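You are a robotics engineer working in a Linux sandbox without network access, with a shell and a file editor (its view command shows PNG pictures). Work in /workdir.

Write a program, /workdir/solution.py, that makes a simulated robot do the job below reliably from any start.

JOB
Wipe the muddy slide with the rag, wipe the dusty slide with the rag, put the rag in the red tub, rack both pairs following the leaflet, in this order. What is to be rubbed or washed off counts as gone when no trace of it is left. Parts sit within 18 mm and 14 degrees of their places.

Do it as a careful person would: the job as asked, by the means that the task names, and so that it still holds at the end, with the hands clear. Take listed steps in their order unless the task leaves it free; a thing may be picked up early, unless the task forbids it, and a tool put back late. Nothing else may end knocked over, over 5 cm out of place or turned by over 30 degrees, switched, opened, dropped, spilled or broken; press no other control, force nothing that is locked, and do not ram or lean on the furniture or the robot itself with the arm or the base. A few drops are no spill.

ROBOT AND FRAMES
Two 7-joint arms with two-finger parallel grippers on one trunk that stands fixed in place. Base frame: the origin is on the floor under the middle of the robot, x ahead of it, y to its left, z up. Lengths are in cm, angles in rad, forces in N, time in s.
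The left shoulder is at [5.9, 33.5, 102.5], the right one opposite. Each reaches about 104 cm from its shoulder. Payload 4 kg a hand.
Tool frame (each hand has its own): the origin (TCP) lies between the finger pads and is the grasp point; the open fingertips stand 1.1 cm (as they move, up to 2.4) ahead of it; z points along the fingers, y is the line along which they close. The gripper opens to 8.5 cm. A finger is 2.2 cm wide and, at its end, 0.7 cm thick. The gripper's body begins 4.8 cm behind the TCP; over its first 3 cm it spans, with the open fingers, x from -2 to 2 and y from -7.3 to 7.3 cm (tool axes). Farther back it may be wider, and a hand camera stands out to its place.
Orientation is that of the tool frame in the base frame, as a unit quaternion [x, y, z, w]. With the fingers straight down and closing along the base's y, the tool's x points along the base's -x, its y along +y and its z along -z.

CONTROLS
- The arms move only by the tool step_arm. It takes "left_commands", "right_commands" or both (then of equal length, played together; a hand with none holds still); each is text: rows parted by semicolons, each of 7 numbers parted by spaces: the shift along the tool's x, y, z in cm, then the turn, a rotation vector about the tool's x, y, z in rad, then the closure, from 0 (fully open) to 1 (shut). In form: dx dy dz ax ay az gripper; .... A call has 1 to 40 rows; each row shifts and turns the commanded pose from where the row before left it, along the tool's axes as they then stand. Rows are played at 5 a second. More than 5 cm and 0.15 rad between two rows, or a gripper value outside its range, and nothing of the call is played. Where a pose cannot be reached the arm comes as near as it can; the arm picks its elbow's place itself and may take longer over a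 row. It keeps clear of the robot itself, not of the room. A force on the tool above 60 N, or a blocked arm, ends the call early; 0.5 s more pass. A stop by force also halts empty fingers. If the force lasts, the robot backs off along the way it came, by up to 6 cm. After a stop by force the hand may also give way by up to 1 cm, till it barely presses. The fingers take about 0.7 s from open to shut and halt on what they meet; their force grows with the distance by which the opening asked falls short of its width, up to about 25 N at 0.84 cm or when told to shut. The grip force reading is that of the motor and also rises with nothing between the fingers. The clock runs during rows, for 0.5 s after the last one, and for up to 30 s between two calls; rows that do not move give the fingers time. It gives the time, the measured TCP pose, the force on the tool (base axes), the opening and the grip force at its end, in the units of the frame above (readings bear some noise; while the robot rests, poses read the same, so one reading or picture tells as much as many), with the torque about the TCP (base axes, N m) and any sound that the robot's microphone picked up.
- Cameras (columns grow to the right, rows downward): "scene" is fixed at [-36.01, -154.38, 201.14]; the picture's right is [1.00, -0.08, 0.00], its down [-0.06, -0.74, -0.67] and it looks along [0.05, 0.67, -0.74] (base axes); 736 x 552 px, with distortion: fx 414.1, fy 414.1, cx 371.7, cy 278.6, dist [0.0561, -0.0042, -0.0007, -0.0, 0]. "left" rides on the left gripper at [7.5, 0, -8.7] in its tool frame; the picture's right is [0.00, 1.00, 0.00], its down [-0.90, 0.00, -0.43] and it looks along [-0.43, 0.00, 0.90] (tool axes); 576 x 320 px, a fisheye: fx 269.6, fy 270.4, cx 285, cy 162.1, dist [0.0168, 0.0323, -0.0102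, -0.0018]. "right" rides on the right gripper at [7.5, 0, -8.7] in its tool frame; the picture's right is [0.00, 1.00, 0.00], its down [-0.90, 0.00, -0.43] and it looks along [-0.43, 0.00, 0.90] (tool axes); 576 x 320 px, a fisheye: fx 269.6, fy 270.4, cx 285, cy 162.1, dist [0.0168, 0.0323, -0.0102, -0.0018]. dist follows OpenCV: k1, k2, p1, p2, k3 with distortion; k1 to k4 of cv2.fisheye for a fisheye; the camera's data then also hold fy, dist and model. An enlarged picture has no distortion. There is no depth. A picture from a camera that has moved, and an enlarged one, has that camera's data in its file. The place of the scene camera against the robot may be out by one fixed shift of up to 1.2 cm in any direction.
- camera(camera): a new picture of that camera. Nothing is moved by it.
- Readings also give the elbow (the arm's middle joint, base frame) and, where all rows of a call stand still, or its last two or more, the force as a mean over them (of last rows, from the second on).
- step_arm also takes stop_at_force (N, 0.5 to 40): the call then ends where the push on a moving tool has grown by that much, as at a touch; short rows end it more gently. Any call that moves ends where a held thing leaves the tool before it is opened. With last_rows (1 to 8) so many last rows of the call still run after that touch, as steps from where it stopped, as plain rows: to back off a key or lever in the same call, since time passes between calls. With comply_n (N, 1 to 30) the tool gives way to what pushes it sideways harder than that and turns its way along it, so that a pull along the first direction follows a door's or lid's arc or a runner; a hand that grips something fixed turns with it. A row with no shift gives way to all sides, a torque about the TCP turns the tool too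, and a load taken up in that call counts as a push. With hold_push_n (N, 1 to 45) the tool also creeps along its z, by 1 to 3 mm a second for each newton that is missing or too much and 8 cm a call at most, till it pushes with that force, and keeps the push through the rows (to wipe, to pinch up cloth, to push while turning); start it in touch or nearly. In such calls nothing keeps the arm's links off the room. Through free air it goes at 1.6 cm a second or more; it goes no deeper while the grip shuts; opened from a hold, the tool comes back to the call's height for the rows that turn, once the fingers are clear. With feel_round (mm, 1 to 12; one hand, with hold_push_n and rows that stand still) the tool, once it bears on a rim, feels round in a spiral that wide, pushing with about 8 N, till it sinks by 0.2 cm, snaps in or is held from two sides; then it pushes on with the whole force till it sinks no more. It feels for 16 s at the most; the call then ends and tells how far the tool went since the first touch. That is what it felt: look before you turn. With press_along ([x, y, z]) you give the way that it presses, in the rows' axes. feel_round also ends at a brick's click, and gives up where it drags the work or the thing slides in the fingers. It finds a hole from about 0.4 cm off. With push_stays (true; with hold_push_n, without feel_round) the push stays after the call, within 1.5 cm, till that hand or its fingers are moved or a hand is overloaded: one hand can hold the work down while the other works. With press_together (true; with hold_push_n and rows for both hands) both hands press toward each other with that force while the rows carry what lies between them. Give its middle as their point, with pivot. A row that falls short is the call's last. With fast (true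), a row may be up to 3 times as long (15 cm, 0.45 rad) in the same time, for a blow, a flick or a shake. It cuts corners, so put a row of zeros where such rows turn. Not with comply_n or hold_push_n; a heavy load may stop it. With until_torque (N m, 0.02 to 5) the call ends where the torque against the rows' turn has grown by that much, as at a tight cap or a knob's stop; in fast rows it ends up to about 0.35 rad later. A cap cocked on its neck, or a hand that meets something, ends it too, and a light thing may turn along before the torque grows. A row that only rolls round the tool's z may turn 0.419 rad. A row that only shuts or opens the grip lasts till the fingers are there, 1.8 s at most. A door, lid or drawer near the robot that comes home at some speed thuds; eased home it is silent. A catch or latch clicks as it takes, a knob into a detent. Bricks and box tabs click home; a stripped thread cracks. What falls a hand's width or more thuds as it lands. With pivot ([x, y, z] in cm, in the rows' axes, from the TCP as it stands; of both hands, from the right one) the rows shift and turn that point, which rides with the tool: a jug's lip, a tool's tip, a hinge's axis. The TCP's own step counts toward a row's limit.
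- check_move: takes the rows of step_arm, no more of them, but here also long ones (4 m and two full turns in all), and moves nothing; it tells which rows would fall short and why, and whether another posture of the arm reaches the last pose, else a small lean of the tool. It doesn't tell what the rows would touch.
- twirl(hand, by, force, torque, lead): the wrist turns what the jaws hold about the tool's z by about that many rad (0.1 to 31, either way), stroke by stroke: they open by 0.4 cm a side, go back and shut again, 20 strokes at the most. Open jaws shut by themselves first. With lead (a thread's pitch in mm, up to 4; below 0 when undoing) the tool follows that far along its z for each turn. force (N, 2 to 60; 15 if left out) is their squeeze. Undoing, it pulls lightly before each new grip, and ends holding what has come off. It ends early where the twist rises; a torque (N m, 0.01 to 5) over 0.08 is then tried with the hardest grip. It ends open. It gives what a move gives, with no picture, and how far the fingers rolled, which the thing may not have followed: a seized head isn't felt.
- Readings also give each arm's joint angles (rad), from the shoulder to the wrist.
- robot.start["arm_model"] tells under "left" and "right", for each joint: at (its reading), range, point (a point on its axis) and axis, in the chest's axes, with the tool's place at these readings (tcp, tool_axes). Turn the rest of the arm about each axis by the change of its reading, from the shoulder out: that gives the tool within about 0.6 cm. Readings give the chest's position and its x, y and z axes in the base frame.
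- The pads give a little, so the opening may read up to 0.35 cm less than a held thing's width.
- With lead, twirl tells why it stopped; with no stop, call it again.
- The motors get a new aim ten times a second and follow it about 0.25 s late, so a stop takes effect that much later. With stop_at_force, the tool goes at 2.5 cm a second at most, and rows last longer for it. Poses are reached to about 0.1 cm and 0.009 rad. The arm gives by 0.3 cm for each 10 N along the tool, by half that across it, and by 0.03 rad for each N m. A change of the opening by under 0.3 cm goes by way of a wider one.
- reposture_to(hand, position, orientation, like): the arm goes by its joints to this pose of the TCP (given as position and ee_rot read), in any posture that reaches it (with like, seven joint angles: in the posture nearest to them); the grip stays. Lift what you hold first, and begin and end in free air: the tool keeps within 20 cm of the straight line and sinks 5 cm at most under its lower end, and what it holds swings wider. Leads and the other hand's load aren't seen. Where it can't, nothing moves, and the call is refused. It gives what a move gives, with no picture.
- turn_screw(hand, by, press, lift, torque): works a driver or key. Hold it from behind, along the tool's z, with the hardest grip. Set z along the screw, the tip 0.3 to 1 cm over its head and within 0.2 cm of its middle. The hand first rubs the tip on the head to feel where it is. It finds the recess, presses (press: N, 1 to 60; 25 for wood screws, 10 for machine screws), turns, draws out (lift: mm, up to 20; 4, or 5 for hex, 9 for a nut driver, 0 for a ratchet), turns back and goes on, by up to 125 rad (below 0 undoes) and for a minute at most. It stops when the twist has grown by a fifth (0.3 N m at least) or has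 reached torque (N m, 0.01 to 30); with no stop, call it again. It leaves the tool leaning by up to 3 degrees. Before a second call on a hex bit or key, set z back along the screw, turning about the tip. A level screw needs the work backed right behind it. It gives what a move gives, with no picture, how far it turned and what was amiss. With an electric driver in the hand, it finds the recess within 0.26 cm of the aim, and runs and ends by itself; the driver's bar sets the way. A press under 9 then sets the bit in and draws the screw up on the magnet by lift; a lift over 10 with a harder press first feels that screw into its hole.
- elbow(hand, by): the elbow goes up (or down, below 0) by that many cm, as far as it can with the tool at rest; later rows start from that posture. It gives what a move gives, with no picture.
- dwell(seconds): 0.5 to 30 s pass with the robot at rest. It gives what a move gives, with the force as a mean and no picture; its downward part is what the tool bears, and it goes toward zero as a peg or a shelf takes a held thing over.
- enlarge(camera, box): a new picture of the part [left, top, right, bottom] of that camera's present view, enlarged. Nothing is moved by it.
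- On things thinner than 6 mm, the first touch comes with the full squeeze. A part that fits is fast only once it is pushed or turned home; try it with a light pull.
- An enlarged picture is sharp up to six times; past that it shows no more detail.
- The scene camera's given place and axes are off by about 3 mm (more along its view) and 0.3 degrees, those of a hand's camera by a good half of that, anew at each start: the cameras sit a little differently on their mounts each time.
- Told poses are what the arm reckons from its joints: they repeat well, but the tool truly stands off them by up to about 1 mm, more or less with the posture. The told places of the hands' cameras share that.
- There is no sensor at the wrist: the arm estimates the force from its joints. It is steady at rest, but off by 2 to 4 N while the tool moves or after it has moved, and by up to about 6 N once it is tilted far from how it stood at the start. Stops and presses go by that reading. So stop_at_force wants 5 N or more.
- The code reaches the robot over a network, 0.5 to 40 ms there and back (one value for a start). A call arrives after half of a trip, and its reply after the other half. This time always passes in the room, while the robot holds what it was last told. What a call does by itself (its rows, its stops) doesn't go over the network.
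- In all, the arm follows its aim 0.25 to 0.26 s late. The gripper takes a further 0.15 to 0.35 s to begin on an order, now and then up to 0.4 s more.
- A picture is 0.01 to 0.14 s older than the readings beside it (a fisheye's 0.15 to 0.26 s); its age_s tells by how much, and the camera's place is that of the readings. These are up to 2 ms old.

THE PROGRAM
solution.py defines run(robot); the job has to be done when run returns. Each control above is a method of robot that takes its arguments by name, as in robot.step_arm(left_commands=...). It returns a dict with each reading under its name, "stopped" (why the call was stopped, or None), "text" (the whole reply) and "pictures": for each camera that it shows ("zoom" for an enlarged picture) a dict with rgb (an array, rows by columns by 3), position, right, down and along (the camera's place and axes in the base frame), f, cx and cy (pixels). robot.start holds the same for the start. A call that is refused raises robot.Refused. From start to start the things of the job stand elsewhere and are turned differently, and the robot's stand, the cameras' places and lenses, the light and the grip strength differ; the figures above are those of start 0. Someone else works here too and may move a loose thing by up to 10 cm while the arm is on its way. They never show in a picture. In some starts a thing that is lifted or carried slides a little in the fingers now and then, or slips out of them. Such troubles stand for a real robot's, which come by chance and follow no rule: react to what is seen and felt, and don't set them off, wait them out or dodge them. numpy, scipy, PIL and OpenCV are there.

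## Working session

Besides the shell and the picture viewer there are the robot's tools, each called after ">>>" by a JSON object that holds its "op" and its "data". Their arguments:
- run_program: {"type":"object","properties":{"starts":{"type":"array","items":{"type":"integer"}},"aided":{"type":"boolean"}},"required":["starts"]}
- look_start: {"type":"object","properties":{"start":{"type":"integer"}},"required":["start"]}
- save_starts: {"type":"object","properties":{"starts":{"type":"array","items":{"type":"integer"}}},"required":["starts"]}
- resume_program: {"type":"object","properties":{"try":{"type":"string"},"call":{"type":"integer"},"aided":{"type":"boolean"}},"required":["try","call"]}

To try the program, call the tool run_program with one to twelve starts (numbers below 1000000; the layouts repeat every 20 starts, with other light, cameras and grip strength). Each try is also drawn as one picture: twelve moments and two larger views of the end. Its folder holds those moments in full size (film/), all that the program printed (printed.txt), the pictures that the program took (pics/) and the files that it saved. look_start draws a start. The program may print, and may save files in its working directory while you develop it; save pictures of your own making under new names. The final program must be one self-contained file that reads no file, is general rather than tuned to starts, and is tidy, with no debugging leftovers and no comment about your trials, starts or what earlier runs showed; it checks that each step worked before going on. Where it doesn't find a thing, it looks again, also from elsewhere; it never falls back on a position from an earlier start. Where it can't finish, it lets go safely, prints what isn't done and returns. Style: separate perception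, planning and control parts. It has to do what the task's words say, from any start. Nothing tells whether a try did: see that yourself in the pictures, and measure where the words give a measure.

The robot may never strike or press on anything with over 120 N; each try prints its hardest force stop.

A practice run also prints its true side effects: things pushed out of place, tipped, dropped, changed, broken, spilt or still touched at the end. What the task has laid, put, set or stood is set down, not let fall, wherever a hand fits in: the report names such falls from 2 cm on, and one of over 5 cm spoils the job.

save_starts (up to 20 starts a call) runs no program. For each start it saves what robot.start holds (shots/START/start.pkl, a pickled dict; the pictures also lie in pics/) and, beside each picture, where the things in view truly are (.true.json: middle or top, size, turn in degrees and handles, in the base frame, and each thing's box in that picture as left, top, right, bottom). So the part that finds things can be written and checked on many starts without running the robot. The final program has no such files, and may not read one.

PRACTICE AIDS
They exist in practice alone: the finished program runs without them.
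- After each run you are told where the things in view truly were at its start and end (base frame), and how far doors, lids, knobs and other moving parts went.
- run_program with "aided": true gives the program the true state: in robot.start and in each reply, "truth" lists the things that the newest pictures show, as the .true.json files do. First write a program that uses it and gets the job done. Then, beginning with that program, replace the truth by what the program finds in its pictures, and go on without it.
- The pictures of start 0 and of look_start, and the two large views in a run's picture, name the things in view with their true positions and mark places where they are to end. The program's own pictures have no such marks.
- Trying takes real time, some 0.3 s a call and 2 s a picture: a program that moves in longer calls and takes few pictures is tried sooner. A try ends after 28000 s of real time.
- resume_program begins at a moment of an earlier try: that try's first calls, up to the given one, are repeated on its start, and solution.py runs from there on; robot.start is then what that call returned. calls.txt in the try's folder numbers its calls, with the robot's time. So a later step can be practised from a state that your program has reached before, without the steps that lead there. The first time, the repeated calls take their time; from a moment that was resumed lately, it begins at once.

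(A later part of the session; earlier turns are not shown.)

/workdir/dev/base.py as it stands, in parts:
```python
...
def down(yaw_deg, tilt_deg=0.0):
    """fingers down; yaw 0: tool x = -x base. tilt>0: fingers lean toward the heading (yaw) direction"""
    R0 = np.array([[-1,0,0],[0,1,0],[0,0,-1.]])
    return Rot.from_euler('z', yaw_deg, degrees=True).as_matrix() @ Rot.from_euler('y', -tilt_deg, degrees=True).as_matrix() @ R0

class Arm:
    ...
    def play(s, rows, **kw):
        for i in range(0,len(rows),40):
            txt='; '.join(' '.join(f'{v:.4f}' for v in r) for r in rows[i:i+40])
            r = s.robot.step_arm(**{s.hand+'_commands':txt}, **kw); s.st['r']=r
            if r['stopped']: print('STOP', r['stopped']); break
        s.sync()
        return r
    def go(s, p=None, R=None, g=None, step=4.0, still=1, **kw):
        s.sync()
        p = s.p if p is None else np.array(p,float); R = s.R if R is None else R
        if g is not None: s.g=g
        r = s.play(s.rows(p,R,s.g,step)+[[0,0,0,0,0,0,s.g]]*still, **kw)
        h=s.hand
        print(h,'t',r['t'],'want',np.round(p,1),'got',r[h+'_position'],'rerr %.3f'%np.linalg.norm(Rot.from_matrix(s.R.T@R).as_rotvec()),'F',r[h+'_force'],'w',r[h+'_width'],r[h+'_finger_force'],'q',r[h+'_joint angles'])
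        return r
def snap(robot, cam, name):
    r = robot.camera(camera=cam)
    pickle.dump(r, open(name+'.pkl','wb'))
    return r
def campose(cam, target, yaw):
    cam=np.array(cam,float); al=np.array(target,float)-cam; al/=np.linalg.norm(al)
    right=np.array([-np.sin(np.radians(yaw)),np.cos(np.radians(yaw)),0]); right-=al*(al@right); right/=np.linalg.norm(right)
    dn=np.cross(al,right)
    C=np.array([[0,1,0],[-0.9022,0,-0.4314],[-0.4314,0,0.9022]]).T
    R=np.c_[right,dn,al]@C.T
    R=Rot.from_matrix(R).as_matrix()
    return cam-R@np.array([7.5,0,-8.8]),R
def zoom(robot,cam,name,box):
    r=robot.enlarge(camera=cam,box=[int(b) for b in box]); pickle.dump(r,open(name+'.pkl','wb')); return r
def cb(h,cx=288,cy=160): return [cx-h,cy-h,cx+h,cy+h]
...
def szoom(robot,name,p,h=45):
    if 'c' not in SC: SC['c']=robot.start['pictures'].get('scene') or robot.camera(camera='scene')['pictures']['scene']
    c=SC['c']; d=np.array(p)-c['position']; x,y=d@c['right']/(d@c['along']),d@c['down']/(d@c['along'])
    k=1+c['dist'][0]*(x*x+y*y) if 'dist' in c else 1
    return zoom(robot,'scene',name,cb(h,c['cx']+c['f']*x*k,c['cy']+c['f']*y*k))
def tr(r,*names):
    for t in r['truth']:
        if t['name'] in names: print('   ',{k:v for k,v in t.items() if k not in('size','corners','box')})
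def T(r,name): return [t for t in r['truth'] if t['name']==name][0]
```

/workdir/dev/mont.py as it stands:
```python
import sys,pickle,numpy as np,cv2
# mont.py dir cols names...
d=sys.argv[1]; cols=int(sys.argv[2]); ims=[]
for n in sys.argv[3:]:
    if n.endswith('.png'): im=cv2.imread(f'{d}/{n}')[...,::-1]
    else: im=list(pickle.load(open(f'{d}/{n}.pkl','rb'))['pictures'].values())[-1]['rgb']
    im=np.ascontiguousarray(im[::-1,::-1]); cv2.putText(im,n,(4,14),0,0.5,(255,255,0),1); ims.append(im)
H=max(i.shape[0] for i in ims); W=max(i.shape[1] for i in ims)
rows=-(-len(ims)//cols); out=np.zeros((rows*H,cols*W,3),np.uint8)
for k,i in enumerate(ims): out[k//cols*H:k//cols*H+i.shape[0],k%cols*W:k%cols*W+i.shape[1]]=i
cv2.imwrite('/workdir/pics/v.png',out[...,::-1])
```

>>> {"op": "run_program", "data": {"starts": [5], "aided": true}}

```text
start 5: the program ran to its end; ended at 35 s after 24 calls; force stops 0; side effects: ws cloth is still touched; picture: runs/005_start5/film.png
truly, at the start (base frame, cm): rag middle [45.2, -23.6, 74.6], its own corners [[34.7, -14.5, 74.1], [35.0, -32.3, 74.1], [55.9, -28.2, 74.1], [55.1, -18.1, 74.1]], 74% lying open; muddy slide middle [45.4, 0.1, 76.8], turned -2.0 degrees; dusty slide middle [43.2, 20.9, 76.8], turned 7.0 degrees; tub top [66.5, -27.0, 74.4], turned -90.0 degrees; left small clog middle [43.7, 9.9, 76.6], turned -178.0 degrees; right small clog middle [41.6, -9.2, 76.6], turned -178.0 degrees; heel cushion middle [57.0, 36.3, 74.4], turned 90.0 degrees; bamboo post middle [62.0, -42.6, 82.9], turned -90.0 degrees; red tub middle [66.5, -27.0, 76.0], turned -90.0 degrees; ball cushion middle [64.5, 36.3, 74.4], turned 90.0 degrees; bamboo slat middle [45.6, -39.9, 74.4], turned -90.0 degrees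; right footbed middle [62.6, 43.8, 74.4], turned 0.0 degrees; bamboo post middle [62.0, -48.2, 82.9], turned -90.0 degrees; bamboo sandal stand middle [66.0, 3.5, 79.0], turned -90.0 degrees; bamboo slat middle [45.7, -45.2, 74.4], turned -90.0 degrees; right sandal sole middle [62.5, 53.2, 75.4], turned 0.0 degrees
truly, at the end (base frame, cm): rag middle [42.2, -19.8, 91.1], its own corners [[37.4, -17.5, 84.7], [37.5, -25.2, 87.4], [46.8, -21.2, 87.4], [45.8, -17.5, 84.3]], 23% lying open; muddy slide middle [45.4, 0.1, 76.8], turned -2.0 degrees; dusty slide middle [43.2, 20.9, 76.8], turned 7.0 degrees; tub top [66.5, -27.0, 74.4], turned -90.0 degrees; left small clog middle [43.7, 9.9, 76.6], turned -178.0 degrees; right small clog middle [41.6, -9.2, 76.6], turned -178.0 degrees; bamboo slat middle [45.6, -39.9, 74.4], turned -90.0 degrees; heel cushion middle [57.0, 36.3, 74.4], turned 90.0 degrees; red tub middle [66.5, -27.0, 76.0], turned -90.0 degrees; bamboo post middle [62.0, -42.6, 82.9], turned -90.0 degrees; bamboo slat middle [45.7, -45.2, 74.4], turned -90.0 degrees; ball cushion middle [64.5, 36.3, 74.4], turned 90.0 degrees; bamboo sandal stand middle [66.0, 3.5, 79.0], turned -90.0 degrees; bamboo post middle [62.0, -48.2, 82.9], turned -90.0 degrees; bamboo slat middle [45.8, -50.5, 74.4], turned -90.0 degrees; right footbed middle [62.6, 43.8, 74.4], turned 0.0 degrees
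, -0.4] w 0.25 10.1 q [0.321, 0.799, -0.703, 1.681, 0.634, 0.899, 1.859]
    {'name': 'rag', 'centre': [41.7, 0.6, 78.5], 'top_z': 82.9, 'own_corners': [[39.4, 2.7, 77.4], [38.9, -5.7, 74.2], [45.6, -2.5, 77.6], [44.6, 3.2, 74.2]], 'lies_open': 0.24}
STOP stopped in row 15 (right hand): the force on the tool changed by as much as was asked; the commanded pose now lies on the row's line, as far along as the tool got
right t 25.6 want [41.3 -0.2 77. ] got [41.27, -0.21, 78.5] rerr 0.000 F [0.2, -0.7, 2.0] w 0.25 9.9 q [0.344, 0.853, -0.661, 1.705, 0.681, 0.824, 1.824]
    {'name': 'rag', 'centre': [41.6, 0.6, 77.0], 'top_z': 81.1, 'own_corners': [[39.4, 3.1, 77.1], [39.2, -5.9, 74.5], [47.7, -1.6, 76.1], [44.4, 3.6, 74.5]], 'lies_open': 0.25}
    {'name': 'muddy slide', 'centre': [45.4, 0.1, 76.8], 'yaw': -2.0, 'tilt': 0, 'foot_top_z': [74.0, 79.6]}
t: 31.8
left_position: [40.31, 19.88, 95.32]
left_ee_rot: [0.249, 0.908, -0.13, 0.311]
left_force: [0.5, 0.6, 0.8]
left_torque: [0.19, 0.09, -0.07]
left_width: 8.51
left_finger_force: 0.1
left_joint angles: [2.164, -1.082, 1.044, 2.525, 1.506, 1.101, 1.847]
left_elbow: [27.29, 63.09, 122.8]
right_position: [39.51, -0.18, 78.42]
right_ee_rot: [0.001, 1.0, 0.002, 0.004]
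right_force: [2.4, -0.6, 5.1]
right_torque: [0.08, -0.05, 0.02]
right_width: 0.25
right_finger_force: 10.1
right_joint angles: [0.365, 0.833, -0.656, 1.758, 0.695, 0.789, 1.77]
right_elbow: [35.09, -22.61, 131.1]
right joints allow a turn about the tool's z of: [6.283, -1.571]
chest position: [-0.0, -0.0, 102.48]
chest axes: [[1.0, 0.0, 0.0], [0.0, 1.0, 0.0], [0.0, 0.0, 1.0]]
    {'name': 'rag', 'centre': [39.9, 0.9, 76.6], 'top_z': 79.4, 'own_corners': [[38.2, 3.3, 77.7], [37.0, -5.6, 74.5], [48.6, -0.5, 75.8], [43.9, 4.3, 74.1]], 'lies_open': 0.28}
    {'name': 'muddy slide', 'centre': [45.4, 0.1, 76.8], 'yaw': -2.0, 'tilt': 0, 'foot_top_z': [74.0, 79.6]}
right t 33.5 want [39.5 -0.2 96. ] got [39.4, -0.2, 95.69] rerr 0.008 F [-0.2, 0.0, -0.7] w 0.25 10.1 q [0.255, 0.6, -0.848, 1.546, 0.469, 1.208, 1.957]
right t 35.2 want [ 42. -20.  96.] got [42.07, -19.96, 96.04] rerr 0.002 F [0.5, -0.2, -0.3] w 0.25 10.1 q [-0.34, 0.426, -0.942, 1.812, 0.38, 1.1, 2.403]
    {'name': 'rag', 'centre': [42.2, -19.8, 91.1], 'top_z': 97.0, 'own_corners': [[37.4, -17.4, 84.7], [37.5, -25.1, 87.4], [46.8, -21.2, 87.4], [45.8, -17.4, 84.3]], 'lies_open': 0.23}
    {'name': 'muddy slide', 'centre': [45.4, 0.1, 76.8], 'yaw': -2.0, 'tilt': 0, 'foot_top_z': [74.0, 79.6]}
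```

```bash
cd /workdir; d=$(ls -d runs/* | tail -1); grep -v -E '^(left_|chest|right_(ee|el|joint))' $d/printed.txt | cut -c1-600; python dev/mont.py $d 3 g1 g2 g8 g3 g4 g5 g6 g7 g10
```

```text
{'stopped': None, 'text': "right hand would fall short: row 3 (row 3: the arm would meet the robot's body; short by 13.1 cm and 0.0 rad; no clear posture reaches the last pose from here)", 'right hand would fall short': "row 3 (row 3: the arm would meet the robot's body; short by 13.1 cm and 0.0 rad; no clear posture reaches the last pose from here)", 'pictures': {}}
{'stopped': None, 'text': 'right hand would fall short: row 2, 3 (row 2: joint 6, 7 at its end (1 is at the shoulder); short by 0.2 cm and 1.71 rad; another posture of the arm reaches the last pose)', 'right hand would fall short': 'row 2, 3 (row 2: joint 6, 7 at its end (1 is at the shoulder); short by 0.2 cm and 1.71 rad; another posture of the arm reaches the last pose)', 'pictures': {}}
left t 2.0 want [38. 16. 92.] got [40.28, 19.86, 95.32] rerr 0.356 F [1.3, -0.2, 1.3] w 8.51 0.1 q [2.164, -1.08, 1.044, 2.527, 1.508, 1.101, 1.845]
t: 2.0
left hand out of reach, approached as far as the arm can: row 7 (row 7: joint 4 at its end (1 is at the shoulder); short by 1.3 cm and 0.087 rad)
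right_position: [50.52, -19.95, 103.95]
right_force: [0.3, 0.5, -0.2]
right_torque: [-0.03, 0.05, -0.02]
right_width: 8.51
right_finger_force: 0.0
left joints allow a turn about the tool's z of: [1.222, -4.887]
right t 3.9 want [ 45.  -24.8  85. ] got [44.92, -24.82, 84.97] rerr 0.002 F [-0.2, 0.6, -0.7] w 5.91 0.1 q [-0.316, 0.611, -0.754, 1.939, 0.569, 0.815, 2.391]
right t 5.0 want [ 45.  -24.8  77.5] got [45.12, -24.77, 77.53] rerr 0.000 F [1.2, -0.8, -0.3] w 5.91 0.0 q [-0.215, 0.745, -0.613, 1.995, 0.724, 0.63, 2.262]
STOP stopped in row 7 (right hand): the force on the tool changed by as much as was asked; the commanded pose now lies on the row's line, as far along as the tool got
right t 7.0 want [ 45.  -24.8  75. ] got [45.03, -24.79, 76.05] rerr 0.000 F [-0.4, 0.7, 0.9] w 5.91 0.5 q [-0.194, 0.771, -0.579, 2.004, 0.756, 0.59, 2.232]
t: 15.9
right_position: [45.1, -24.78, 76.55]
right_force: [1.1, -0.5, 4.8]
right_mean force: [0.11, -0.07, 5.43]
right_torque: [0.02, 0.01, -0.14]
right_width: 0.25
right_finger_force: 10.1
right joints allow a turn about the tool's z of: [6.283, -1.222]
    {'name': 'rag', 'centre': [45.1, -24.0, 74.8], 'top_z': 77.5, 'own_corners': [[35.2, -15.8, 74.1], [35.9, -31.1, 74.1], [54.3, -29.5, 74.1], [54.3, -17.6, 74.1]], 'lies_open': 0.6}
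right t 17.7 want [ 45.  -24.8  95. ] got [45.0, -24.8, 94.76] rerr 0.002 F [-1.0, 1.4, -1.3] w 0.25 11.0 q [-0.435, 0.469, -0.906, 1.792, 0.415, 1.079, 2.522]
    {'name': 'rag', 'centre': [45.2, -24.7, 89.7], 'top_z': 95.7, 'own_corners': [[41.9, -21.9, 82.2], [42.1, -29.0, 85.4], [50.5, -26.0, 86.1], [48.4, -22.8, 82.8]], 'lies_open': 0.21}
right t 19.9 want [41.3 -0.2 95. ] got [41.33, -0.2, 94.95] rerr 0.000 F [0.0, 0.5, -0.7] w 0.25 10.0 q [0.258, 0.632, -0.822, 1.51, 0.483, 1.208, 1.984]
    {'name': 'rag', 'centre': [41.7, -0.3, 89.8], 'top_z': 95.8, 'own_corners': [[38.2, 2.1, 82.3], [38.5, -4.2, 85.5], [46.6, -2.0, 86.3], [45.0, 1.4, 83.0]], 'lies_open': 0.2}
right t 22.0 want [41.3 -0.2 82. ] got [41.26, -0.16, 81.99] rerr 0.002 F [-0.6, 1.2, -0.4] w 0.25 10.1 q [0.321, 0.799, -0.703, 1.681, 0.634, 0.899, 1.859]
    {'name': 'rag', 'centre': [41.7, 0.6, 78.5], 'top_z': 82.9, 'own_corners': [[39.4, 2.7, 77.4], [38.9, -5.7, 74.2], [45.6, -2.5, 77.6], [44.6, 3.2, 74.2]], 'lies_open': 0.24}
STOP stopped in row 15 (right hand): the force on the tool changed by as much as was asked; the commanded pose now lies on the row's line, as far along as the tool got
right t 25.6 want [41.3 -0.2 77. ] got [41.27, -0.21, 78.5] rerr 0.000 F [0.2, -0.7, 2.0] w 0.25 9.9 q [0.344, 0.853, -0.661, 1.705, 0.681, 0.824, 1.824]
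    {'name': 'rag', 'centre': [41.6, 0.6, 77.0], 'top_z': 81.1, 'own_corners': [[39.4, 3.1, 77.1], [39.2, -5.9, 74.5], [47.7, -1.6, 76.1], [44.4, 3.6, 74.5]], 'lies_open': 0.25}
    {'name': 'muddy slide', 'centre': [45.4, 0.1, 76.8], 'yaw': -2.0, 'tilt': 0, 'foot_top_z': [74.0, 79.6]}
t: 31.8
right_position: [39.51, -0.18, 78.42]
right_force: [2.4, -0.6, 5.1]
right_torque: [0.08, -0.05, 0.02]
right_width: 0.25
right_finger_force: 10.1
right joints allow a turn about the tool's z of: [6.283, -1.571]
    {'name': 'rag', 'centre': [39.9, 0.9, 76.6], 'top_z': 79.4, 'own_corners': [[38.2, 3.3, 77.7], [37.0, -5.6, 74.5], [48.6, -0.5, 75.8], [43.9, 4.3, 74.1]], 'lies_open': 0.28}
    {'name': 'muddy slide', 'centre': [45.4, 0.1, 76.8], 'yaw': -2.0, 'tilt': 0, 'foot_top_z': [74.0, 79.6]}
right t 33.5 want [39.5 -0.2 96. ] got [39.4, -0.2, 95.69] rerr 0.008 F [-0.2, 0.0, -0.7] w 0.25 10.1 q [0.255, 0.6, -0.848, 1.546, 0.469, 1.208, 1.957]
right t 35.2 want [ 42. -20.  96.] got [42.07, -19.96, 96.04] rerr 0.002 F [0.5, -0.2, -0.3] w 0.25 10.1 q [-0.34, 0.426, -0.942, 1.812, 0.38, 1.1, 2.403]
    {'name': 'rag', 'centre': [42.2, -19.8, 91.1], 'top_z': 97.0, 'own_corners': [[37.4, -17.4, 84.7], [37.5, -25.1, 87.4], [46.8, -21.2, 87.4], [45.8, -17.4, 84.3]], 'lies_open': 0.23}
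    {'name': 'muddy slide', 'centre': [45.4, 0.1, 76.8], 'yaw': -2.0, 'tilt': 0, 'foot_top_z': [74.0, 79.6]}
```

View /workdir/pics/v.png

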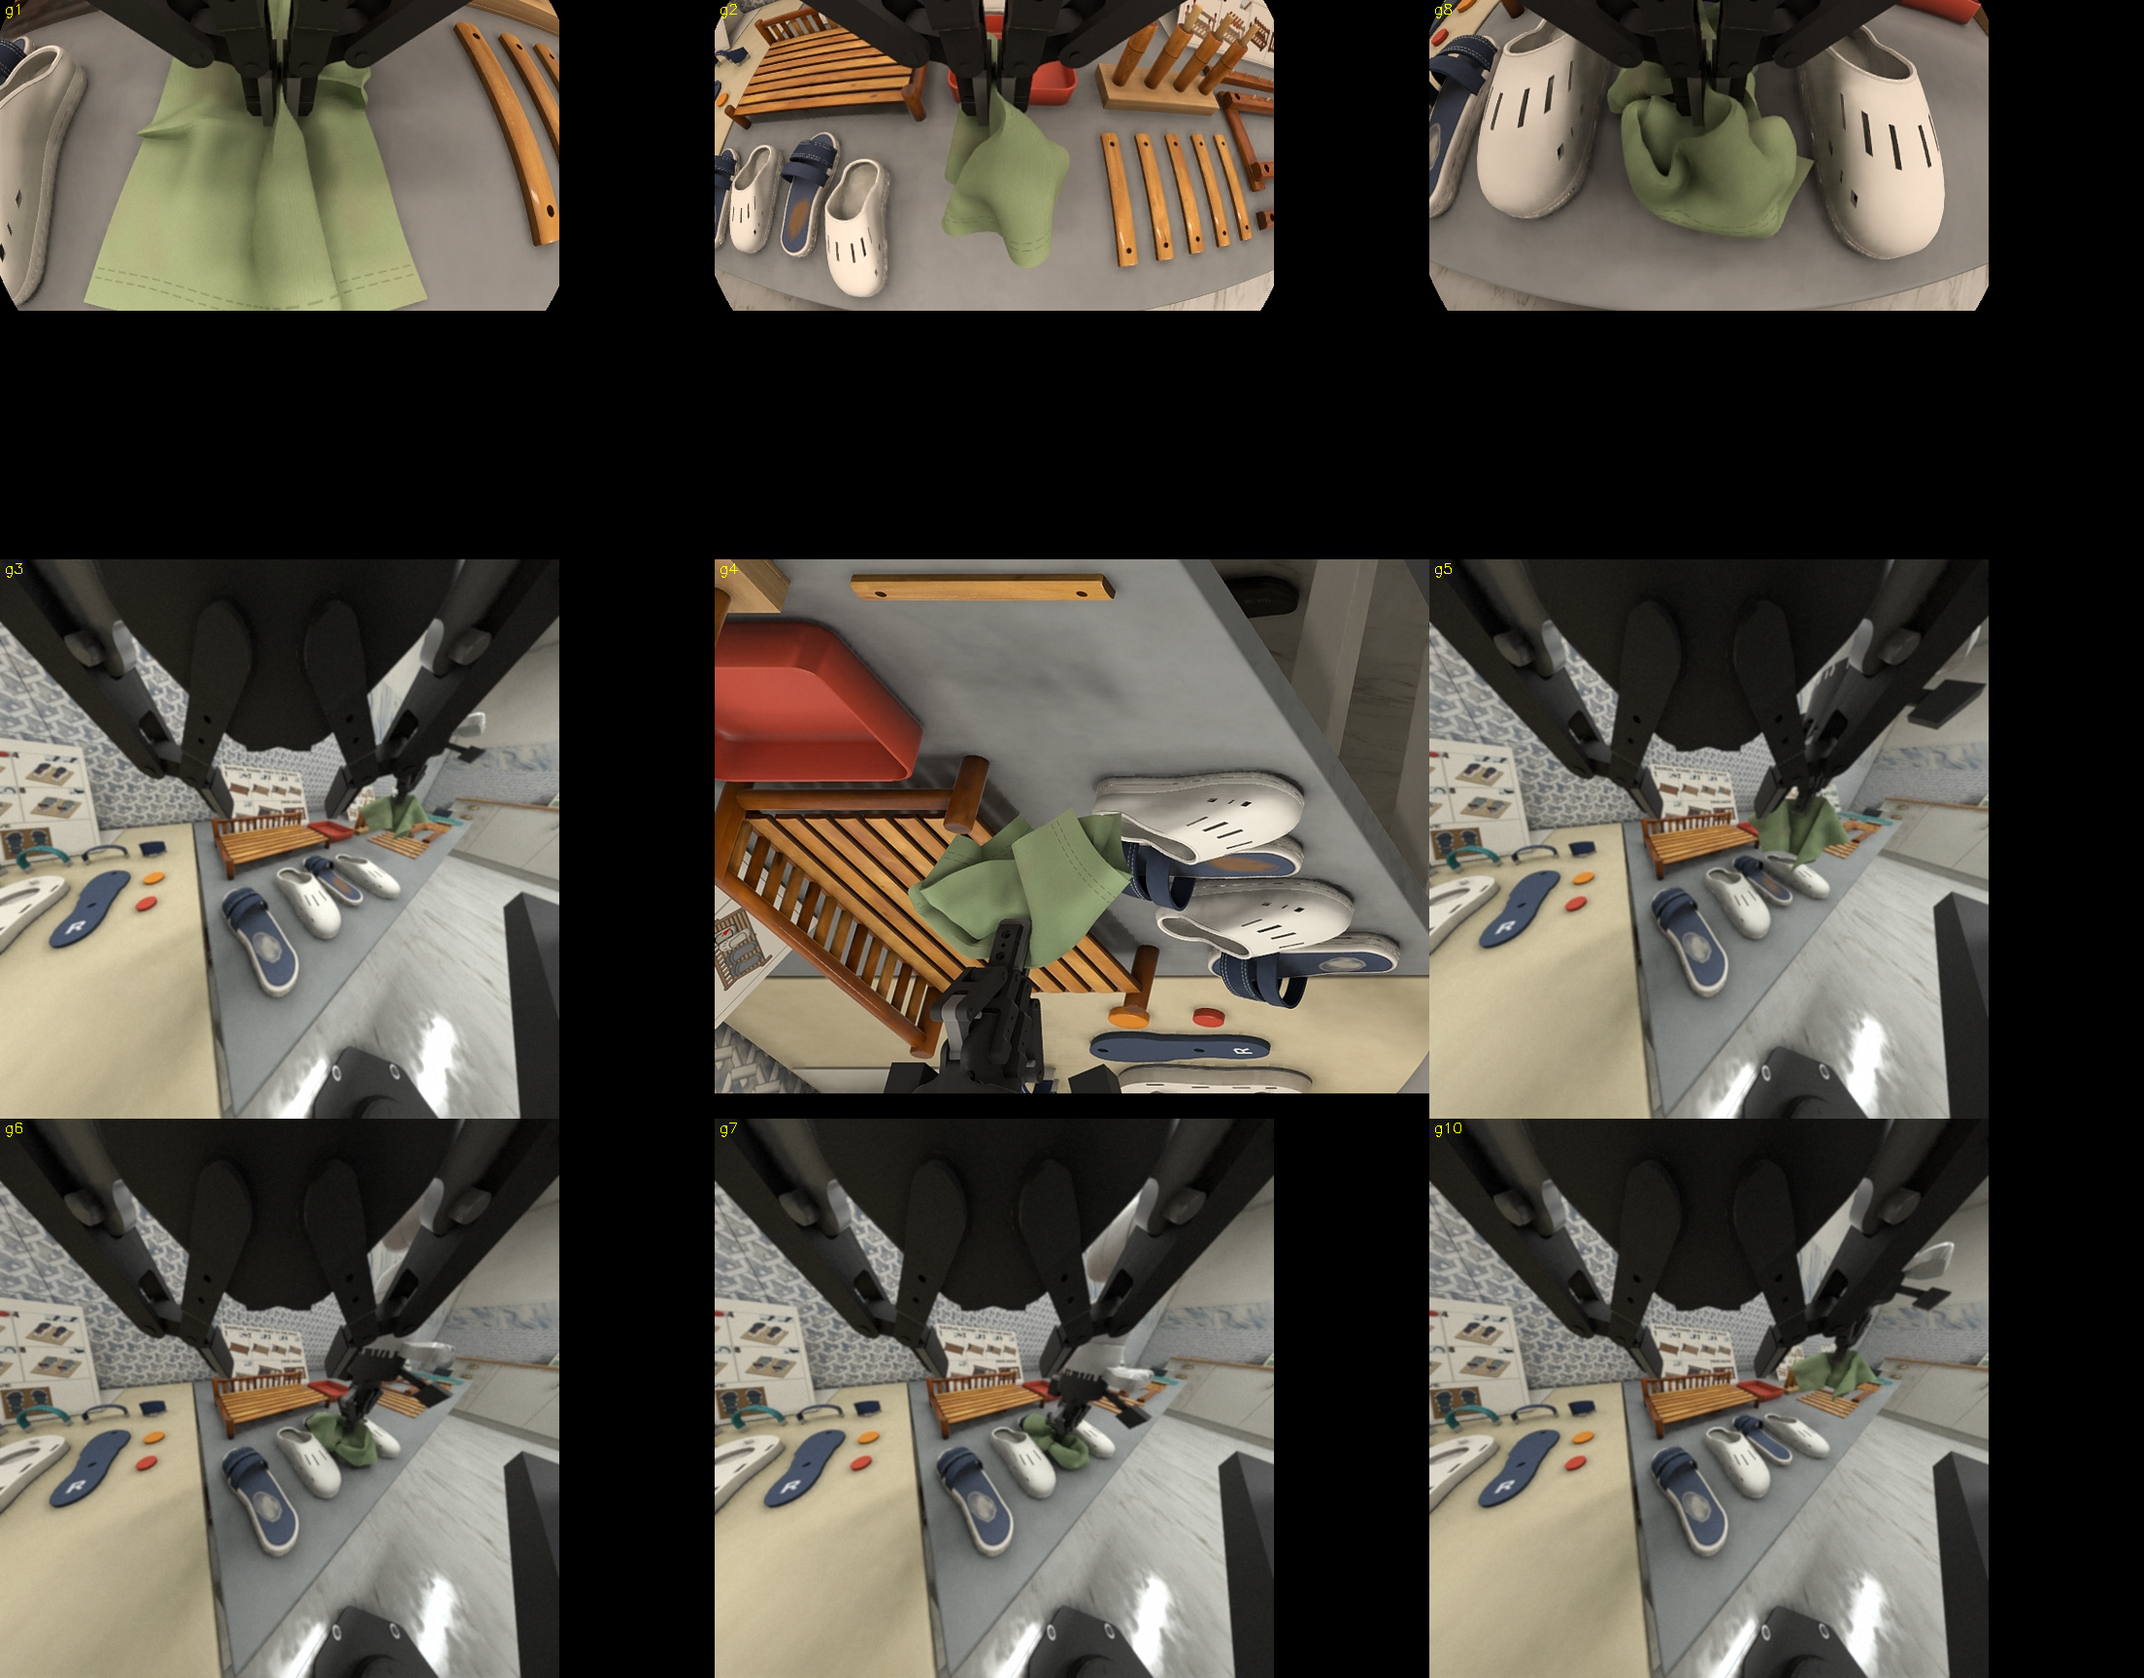

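```bash
cd /workdir; python -c "
import pickle
for i in range(20):
    s=pickle.load(open(f'shots/{i}/start.pkl','rb')); print(i,[round(v,1) for v in s['left_joint angles']],[round(v,1) for v in s['right_joint angles']], round(s['pictures']['left']['f']), round(s['pictures']['right']['f']))
"
cat dev/base.py > solution.py; cat >> solution.py <<'E'
def lean(yaw,tilt,toward):
    ax=np.array([np.sin(np.radians(toward)),-np.cos(np.radians(toward)),0])
    return Rot.from_rotvec(ax*np.radians(tilt)).as_matrix()@down(yaw)
def zat(robot,A,name,p,rad):
    C=np.array([[0,1,0],[-0.9022,0,-0.4314],[-0.4314,0,0.9022]])
    d=C@(A.R.T@(np.array(p)-A.p)-[7.5,0,-8.8]); th=np.arctan2(np.hypot(d[0],d[1]),d[2]); u=d[:2]/np.hypot(d[0],d[1])*th*270+[288,160]
    return zoom(robot,A.hand,name,cb(rad/np.linalg.norm(d)*270,*u))
def run(robot):
    st={'r':robot.start}
    L=Arm(robot,'left',st); R=Arm(robot,'right',st)
    L.go([45,35,100],down(90,0))
    L.go([45,35,100],down(180,0))
    for k,c in enumerate(([55,-9,104],[41,-22,102],[41,4,102],[28,-9,100])):
        R.go(*campose(c,[41.6,-9.2,76],0)) if k else (R.go([48,-9,96],down(-90)),R.go([48,-9,96],down(-180)))
        zat(robot,R,f'm{k}',[41.6,-9.2,76],10)
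        zat(robot,R,f'n{k}',[45.4,0.1,76],10)
        if k==0: R.go([48,-9,96],down(-90))
    R.go([45,-24.8,85],down(0,0),g=0.3)
    szoom(robot,'hand',[45,-24,95],35)
    R.go([45,-24.8,77])
    R.go([45,-24.8,75],stop_at_force=6,step=0.3)
    r=R.play([[0,0,0,0,0,0,g] for g in (0.3,1,1,1,1)],hold_push_n=5); R.g=1; print(r['t'],r['right_width'],r['right_position'])
    R.go([45,-24.8,95])
    L.go([40,32,100],down(90,0))
    L.go([30,42,100],down(0,0))
    L.go(*campose([27,45,106],[39,20.4,76],0))
    Rt=lean(7,28,60)
    c=np.array([39,20.4,76.1]); tip=Rt[:,2]*2.4
    for k in range(3):
        R.go(c-tip+[0,0,16],Rt)
        if k==0: zat(robot,L,'w',c,6)
        R.go(c-tip+[0,0,2.5],step=2)
        R.go(c-tip+[0,0,-1],stop_at_force=6,step=0.3)
        if k==0: zat(robot,L,'w_in',c,12)
        u=Rt.T@np.array([np.cos(.12),np.sin(.12),0])
        rows=[[0,0,0,0,0,0,1]]*3+[[*u,0,0,0,1]]*2+[[*-u,0,0,0,1]]*4+[[*u,0,0,0,1]]*2
        r=R.play(rows,hold_push_n=6,press_along=list(Rt.T@[0,0,-1])); print(r['t'],r['right_force'],r['right_position'])
        R.go(c-tip+[0,0,17])
        r=zat(robot,L,f'w{k}',c,6); tr(r,'rag','dusty slide')
    R.go([55,-20,95],down(-90,0))
    R.go([66,-27,93],lean(180,30,10))
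    r=snap(robot,'right','t0'); tr(r,'rag')
    R.go([66,-27,79],step=1.5)
    r=snap(robot,'right','t1'); tr(r,'rag')
    R.go(g=0.5,still=2)
    R.go([66,-27,95],step=2)
    r=snap(robot,'right','t2'); tr(r,'rag')
E
```

```text
0 [-0.3, 0.5, -0.8, 1.4, 0.3, 1.4, 2.6] [0.0, 0.4, -0.7, 1.5, 0.2, 1.4, 2.4] 270 270
1 [-0.4, 0.3, -1.1, 1.5, 0.3, 1.5, 2.5] [-0.5, 0.5, -1.1, 1.5, 0.4, 1.4, 2.6] 270 270
2 [-0.2, 0.1, -0.5, 1.5, 0.1, 1.5, 2.8] [0.3, 0.4, -0.3, 1.3, 0.1, 1.5, 2.5] 270 270
3 [-0.1, 0.2, -0.7, 1.4, 0.1, 1.6, 2.6] [-0.0, 0.3, -0.7, 1.4, 0.2, 1.5, 2.5] 270 270
4 [2.1, -0.4, 1.3, 1.6, 0.4, 1.6, 2.4] [-0.0, 0.4, -0.7, 1.4, 0.2, 1.4, 2.5] 270 270
5 [2.3, -0.9, 1.3, 1.7, 0.9, 1.7, 2.1] [-0.2, 0.5, -0.9, 1.4, 0.4, 1.4, 2.5] 270 270
6 [0.5, 0.4, 0.9, 1.5, -0.4, 1.3, -2.6] [0.7, 0.3, -0.1, 1.5, 0.0, 1.3, 2.4] 270 270
7 [-0.9, 0.5, -1.3, 1.6, 0.4, 1.4, 2.6] [0.4, 0.4, -0.3, 1.3, 0.1, 1.4, 2.5] 270 270
8 [0.4, 0.3, 0.6, 1.6, -0.2, 1.3, -2.9] [0.6, 0.3, -0.2, 1.4, 0.0, 1.5, 2.4] 270 270
9 [-0.1, 0.2, 0.4, 1.5, -0.1, 1.5, -2.7] [0.8, 0.3, 0.0, 1.3, -0.0, 1.6, 2.4] 270 270
10 [-0.9, 0.5, -1.4, 1.6, 0.5, 1.5, 2.5] [0.2, 0.6, -0.5, 1.2, 0.3, 1.4, 2.5] 270 270
11 [0.0, 0.2, -0.4, 1.6, 0.1, 1.4, 2.7] [-0.2, 0.5, -0.8, 1.4, 0.4, 1.4, 2.5] 270 270
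12 [-0.1, 0.4, 0.6, 1.5, -0.2, 1.4, -2.5] [0.7, 0.3, -0.1, 1.5, 0.0, 1.4, 2.4] 270 270
13 [-0.2, 0.5, 0.6, 1.2, -0.3, 1.5, -2.4] [0.7, 0.3, -0.1, 1.5, 0.0, 1.3, 2.3] 270 270
14 [-0.7, 0.6, -1.4, 1.3, 0.6, 1.7, 2.5] [-0.1, 0.3, -0.8, 1.5, 0.2, 1.4, 2.5] 270 270
15 [2.2, -0.5, 1.3, 1.6, 0.5, 1.7, 2.3] [0.1, 0.4, -0.6, 1.4, 0.2, 1.4, 2.4] 270 270
16 [-0.0, 0.2, -0.6, 1.4, 0.1, 1.5, 2.6] [0.2, 0.3, -0.5, 1.4, 0.2, 1.4, 2.5] 270 270
17 [-0.6, 0.4, -0.9, 1.6, 0.3, 1.3, 2.7] [0.1, 0.6, -0.6, 1.3, 0.3, 1.4, 2.5] 270 270
18 [-0.2, 0.5, -0.8, 1.4, 0.3, 1.4, 2.6] [-0.0, 0.5, -0.7, 1.3, 0.3, 1.4, 2.5] 270 270
19 [-0.1, 0.5, 0.7, 1.4, -0.3, 1.4, -2.3] [0.8, 0.3, 0.0, 1.2, -0.0, 1.6, 2.4] 270 270
```

>>> {"op": "run_program", "data": {"starts": [5], "aided": true}}

```text
start 5: the program ran to its end; ended at 87 s after 53 calls; force stops 0; side effects: none; picture: runs/006_start5/film.png
truly, at the start (base frame, cm): rag middle [45.2, -23.6, 74.6], its own corners [[34.7, -14.5, 74.1], [35.0, -32.3, 74.1], [55.9, -28.2, 74.1], [55.1, -18.1, 74.1]], 74% lying open; muddy slide middle [45.4, 0.1, 76.8], turned -2.0 degrees; dusty slide middle [43.2, 20.9, 76.8], turned 7.0 degrees; tub top [66.5, -27.0, 74.4], turned -90.0 degrees; left small clog middle [43.7, 9.9, 76.6], turned -178.0 degrees; right small clog middle [41.6, -9.2, 76.6], turned -178.0 degrees; heel cushion middle [57.0, 36.3, 74.4], turned 90.0 degrees; bamboo post middle [62.0, -42.6, 82.9], turned -90.0 degrees; red tub middle [66.5, -27.0, 76.0], turned -90.0 degrees; ball cushion middle [64.5, 36.3, 74.4], turned 90.0 degrees; bamboo slat middle [45.6, -39.9, 74.4], turned -90.0 degrees; right footbed middle [62.6, 43.8, 74.4], turned 0.0 degrees; bamboo post middle [62.0, -48.2, 82.9],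 turned -90.0 degrees; bamboo sandal stand middle [66.0, 3.5, 79.0], turned -90.0 degrees; bamboo slat middle [45.7, -45.2, 74.4], turned -90.0 degrees; right sandal sole middle [62.5, 53.2, 75.4], turned 0.0 degrees
truly, at the end (base frame, cm): rag middle [67.4, -24.8, 76.4], its own corners [[72.6, -20.2, 75.0], [67.0, -19.5, 74.8], [63.5, -20.2, 74.5], [65.2, -29.4, 75.0]], 27% lying open; muddy slide middle [45.4, 0.1, 76.8], turned -2.0 degrees; dusty slide middle [43.2, 20.9, 76.8], turned 7.0 degrees; tub top [66.5, -27.0, 74.4], turned -90.0 degrees; left small clog middle [43.7, 9.9, 76.6], turned -178.0 degrees; right small clog middle [41.6, -9.2, 76.6], turned -178.0 degrees; red tub middle [66.5, -27.0, 76.0], turned -90.0 degrees; bamboo post middle [62.0, -42.6, 82.9], turned -90.0 degrees; bamboo post middle [62.0, -48.2, 82.9], turned -90.0 degrees; bamboo post middle [62.0, -53.8, 82.9], turned -90.0 degrees; post holder middle [62.0, -51.0, 75.2], turned -90.0 degrees; bamboo slat middle [45.6, -39.9, 74.4], turned -90.0 degrees; leaflet middle [91.4, -7.3, 87.3], turned -93.0 degrees; bamboo slat middle [45.7, -45.2, 74.4], turned -90.0 degrees; heel cushion middle [57.0, 36.3, 74.4], turned 90.0 degrees; bamboo sandal stand middle [66.0, 3.5, 79.0], turned -90.0 degrees
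foot_top_z': [74.0, 79.6]}
right t 64.2 want [38.4 19.4 94.2] got [38.41, 19.39, 94.26] rerr 0.006 F [0.9, 0.2, 0.0] w 0.25 24.2 q [0.515, 0.665, -0.806, 1.618, 0.846, 0.661, 1.593]
right t 66.3 want [38.4 19.4 80.7] got [38.45, 19.4, 80.76] rerr 0.000 F [0.3, 0.0, 0.9] w 0.25 24.5 q [0.721, 0.805, -0.449, 1.752, 1.157, 0.307, 1.239]
STOP stopped in row 10 (right hand): the force on the tool changed by as much as was asked; the commanded pose now lies on the row's line, as far along as the tool got
right t 68.7 want [38.4 19.4 77.2] got [38.49, 19.48, 78.66] rerr 0.008 F [-0.6, -0.8, 2.1] w 0.25 23.6 q [0.784, 0.827, -0.354, 1.759, 1.222, 0.241, 1.143]
71.5 [-3.0, -0.7, 7.7] [38.18, 19.59, 78.61]
right t 73.2 want [38.4 19.4 95.2] got [38.6, 19.27, 94.8] rerr 0.006 F [-0.6, -0.4, 0.4] w 0.25 24.2 q [0.51, 0.658, -0.812, 1.613, 0.84, 0.674, 1.599]
    {'name': 'rag', 'centre': [39.3, 18.3, 89.8], 'top_z': 95.6, 'own_corners': [[34.1, 16.8, 81.5], [37.3, 15.7, 84.3], [44.5, 17.3, 86.7], [43.4, 19.2, 83.8]], 'lies_open': 0.21}
    {'name': 'dusty slide', 'centre': [43.2, 20.9, 76.8], 'yaw': 7.0, 'tilt': 0, 'foot_top_z': [74.0, 79.6]}
right t 76.5 want [ 55. -20.  95.] got [54.97, -20.01, 95.04] rerr 0.005 F [-0.5, 1.0, -0.9] w 0.25 24.0 q [-0.033, 0.602, -0.494, 1.417, 0.295, 1.199, 1.077]
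right t 79.7 want [ 66. -27.  93.] got [65.99, -26.98, 92.95] rerr 0.005 F [-1.0, 0.0, -0.2] w 0.25 24.0 q [0.023, 0.506, -0.068, 1.735, -0.051, 0.384, -0.035]
    {'name': 'rag', 'centre': [67.1, -25.2, 88.3], 'top_z': 94.6, 'own_corners': [[70.8, -21.7, 83.1], [67.2, -21.5, 86.1], [65.7, -23.8, 82.7], [64.7, -28.3, 79.4]], 'lies_open': 0.22}
right t 82.4 want [ 66. -27.  79.] got [66.07, -27.0, 78.98] rerr 0.002 F [-0.3, 0.0, 1.2] w 0.25 23.5 q [0.01, 0.768, -0.087, 1.843, -0.047, 0.017, -0.012]
    {'name': 'rag', 'centre': [67.3, -25.0, 76.3], 'top_z': 80.7, 'own_corners': [[72.4, -20.0, 75.0], [66.1, -22.0, 74.5], [63.9, -20.8, 74.5], [65.2, -29.5, 74.8]], 'lies_open': 0.26}
right t 84.1 want [ 66.1 -27.   79. ] got [66.08, -27.0, 78.99] rerr 0.000 F [-0.3, 0.0, 0.9] w 4.23 0.1 q [0.01, 0.768, -0.087, 1.843, -0.047, 0.017, -0.012]
right t 86.7 want [ 66. -27.  95.] got [65.95, -26.93, 95.01] rerr 0.000 F [-0.4, 0.0, 0.0] w 4.23 0.0 q [0.024, 0.476, -0.066, 1.707, -0.049, 0.442, -0.038]
    {'name': 'rag', 'centre': [67.4, -24.8, 76.4], 'top_z': 81.4, 'own_corners': [[72.6, -20.2, 75.0], [67.0, -19.5, 74.8], [63.5, -20.2, 74.5], [65.2, -29.4, 75.0]], 'lies_open': 0.27}
```

```bash
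cd /workdir; d=$(ls -d runs/* | tail -1); head -32 $d/printed.txt | cut -c1-200; python dev/mont.py $d 3 hand w w_in w0 w1 w2 t0 t1 t2
```

```text
left t 3.2 want [ 45.  35. 100.] got [45.01, 34.98, 100.03] rerr 0.003 F [1.2, 1.0, -0.9] w 8.51 0.1 q [2.129, -0.641, 1.642, 1.758, 0.653, 1.381, 0.958]
left t 6.3 want [ 45.  35. 100.] got [44.99, 34.96, 100.02] rerr 0.004 F [0.5, 0.6, 1.0] w 8.51 0.0 q [2.269, -0.377, 2.093, 1.758, 0.347, 1.211, -0.276]
right t 9.4 want [48. -9. 96.] got [48.0, -8.97, 96.06] rerr 0.003 F [0.2, 0.0, 0.1] w 8.51 0.1 q [0.237, 0.529, -0.449, 1.491, 0.243, 1.176, 0.841]
right t 12.5 want [48. -9. 96.] got [48.01, -9.0, 95.93] rerr 0.003 F [-0.5, -0.3, -0.9] w 8.51 0.1 q [0.473, 0.49, -0.068, 1.497, 0.037, 1.157, -0.55]
right t 15.7 want [48. -9. 96.] got [48.01, -9.02, 96.0] rerr 0.005 F [-0.2, 0.1, 0.5] w 8.51 0.1 q [0.236, 0.527, -0.445, 1.494, 0.239, 1.171, 0.853]
right t 19.0 want [ 44.2 -17.1  92. ] got [44.16, -17.03, 92.05] rerr 0.008 F [0.2, 0.4, -1.1] w 8.51 0.2 q [-0.487, 0.941, -1.079, 1.513, 0.225, 1.326, 2.716]
right t 21.2 want [44.2 -1.1 92.1] got [44.23, -1.01, 92.22] rerr 0.008 F [-1.0, 1.0, -0.1] w 8.51 0.0 q [0.564, 1.121, -0.569, 0.668, 0.428, 2.056, 2.098]
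right t 23.2 want [36.1 -9.1 91.7] got [36.2, -9.19, 91.68] rerr 0.006 F [0.6, 1.6, -0.8] w 8.51 0.1 q [-0.014, 0.501, -1.004, 1.934, 0.588, 0.967, 1.869]
right t 25.0 want [ 45.  -24.8  85. ] got [44.94, -24.79, 84.97] rerr 0.002 F [0.0, -0.6, 0.5] w 5.91 0.1 q [-0.412, 0.686, -0.929, 1.932, 0.71, 0.89, 2.258]
right t 26.1 want [ 45.  -24.8  77. ] got [45.0, -24.77, 76.98] rerr 0.000 F [-0.3, -0.4, -0.4] w 5.91 0.0 q [-0.302, 0.817, -0.759, 1.997, 0.892, 0.702, 2.112]
STOP stopped in row 6 (right hand): the force on the tool changed by as much as was asked; the commanded pose now lies on the row's line, as far along as the tool got
right t 27.8 want [ 45.  -24.8  75. ] got [45.05, -24.76, 76.06] rerr 0.000 F [-0.6, -0.5, 0.8] w 5.91 0.2 q [-0.29, 0.833, -0.738, 2.0, 0.913, 0.681, 2.094]
31.1 0.25 [45.13, -24.77, 76.54]
right t 32.9 want [ 45.  -24.8  95. ] got [44.98, -24.8, 94.7] rerr 0.004 F [0.2, 0.7, -0.7] w 0.25 23.4 q [-0.522, 0.546, -1.079, 1.789, 0.529, 1.131, 2.409]
left t 36.0 want [ 40.  32. 100.] got [40.04, 31.99, 100.03] rerr 0.003 F [2.1, -0.4, 0.2] w 8.51 0.0 q [2.044, -0.552, 1.531, 1.899, 0.572, 1.316, 0.888]
left t 39.1 want [ 30.  42. 100.] got [29.99, 42.07, 100.0] rerr 0.006 F [-0.1, 0.1, -0.2] w 8.51 0.1 q [1.772, -1.049, 0.902, 2.101, 0.77, 1.78, 2.138]
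left t 40.8 want [33.1 38.2 98.8] got [33.07, 38.22, 98.82] rerr 0.008 F [-0.9, 0.4, -0.1] w 8.51 0.2 q [1.847, -1.473, 0.922, 1.908, 0.695, 1.787, 2.45]
right t 44.1 want [38.4 19.4 94.2] got [38.41, 19.42, 94.17] rerr 0.003 F [1.2, 0.0, 0.1] w 0.25 24.0 q [0.518, 0.663, -0.794, 1.62, 0.834, 0.654, 1.595]
right t 46.2 want [38.4 19.4 80.7] got [38.42, 19.43, 80.77] rerr 0.000 F [0.1, 1.0, -0.2] w 0.25 24.2 q [0.726, 0.801, -0.438, 1.751, 1.136, 0.3, 1.25]
STOP stopped in row 10 (right hand): the force on the tool changed by as much as was asked; the commanded pose now lies on the row's line, as far along as the tool got
right t 48.7 want [38.4 19.4 77.2] got [38.56, 19.41, 78.63] rerr 0.000 F [0.1, -0.3, 2.0] w 0.25 24.3 q [0.778, 0.827, -0.353, 1.758, 1.196, 0.232, 1.173]
51.5 [-3.4, 0.2, 6.5] [38.25, 19.57, 78.53]
right t 53.2 want [38.4 19.4 95.2] got [38.66, 19.39, 94.79] rerr 0.005 F [-0.4, 0.4, 0.3] w 0.25 23.5 q [0.501, 0.663, -0.819, 1.606, 0.827, 0.672, 1.614]
    {'name': 'rag', 'centre': [39.7, 18.4, 89.8], 'top_z': 95.5, 'own_corners': [[36.5, 16.7, 82.0], [37.0, 15.4, 84.4], [44.4, 18.4, 86.6], [44.2, 19.8, 83.8]], 'lies_open': 0.22}
    {'name': 'dusty slide', 'centre': [43.2, 20.9, 76.8], 'yaw': 7.0, 'tilt': 0, 'foot_top_z': [74.0, 79.6]}
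right t 54.1 want [38.4 19.4 94.2] got [38.41, 19.4, 94.21] rerr 0.003 F [0.3, 0.2, -0.2] w 0.25 23.9 q [0.51, 0.665, -0.806, 1.62, 0.838, 0.654, 1.597]
right t 56.2 want [38.4 19.4 80.7] got [38.45, 19.33, 80.74] rerr 0.008 F [-0.7, 0.5, 0.6] w 0.25 23.6 q [0.714, 0.806, -0.459, 1.747, 1.136, 0.316, 1.26]
STOP stopped in row 10 (right hand): the force on the tool changed by as much as was asked; the commanded pose now lies on the row's line, as far along as the tool got
right t 58.8 want [38.4 19.4 77.2] got [38.49, 19.39, 78.68] rerr 0.000 F [-0.1, -0.6, 2.4] w 0.25 23.9 q [0.763, 0.833, -0.379, 1.754, 1.194, 0.253, 1.185]
61.5 [-3.2, -1.3, 7.8] [38.27, 19.51, 78.62]
right t 63.2 want [38.4 19.4 95.2] got [38.56, 19.39, 94.77] rerr 0.002 F [0.4, 0.4, 0.1] w 0.25 23.7 q [0.499, 0.667, -0.824, 1.602, 0.827, 0.681, 1.616]
    {'name': 'rag', 'centre': [39.5, 18.5, 89.7], 'top_z': 95.5, 'own_corners': [[34.0, 16.7, 81.3], [37.1, 15.9, 84.4], [45.1, 18.7, 86.9], [44.9, 20.0, 84.2]], 'lies_open': 0.23}
```

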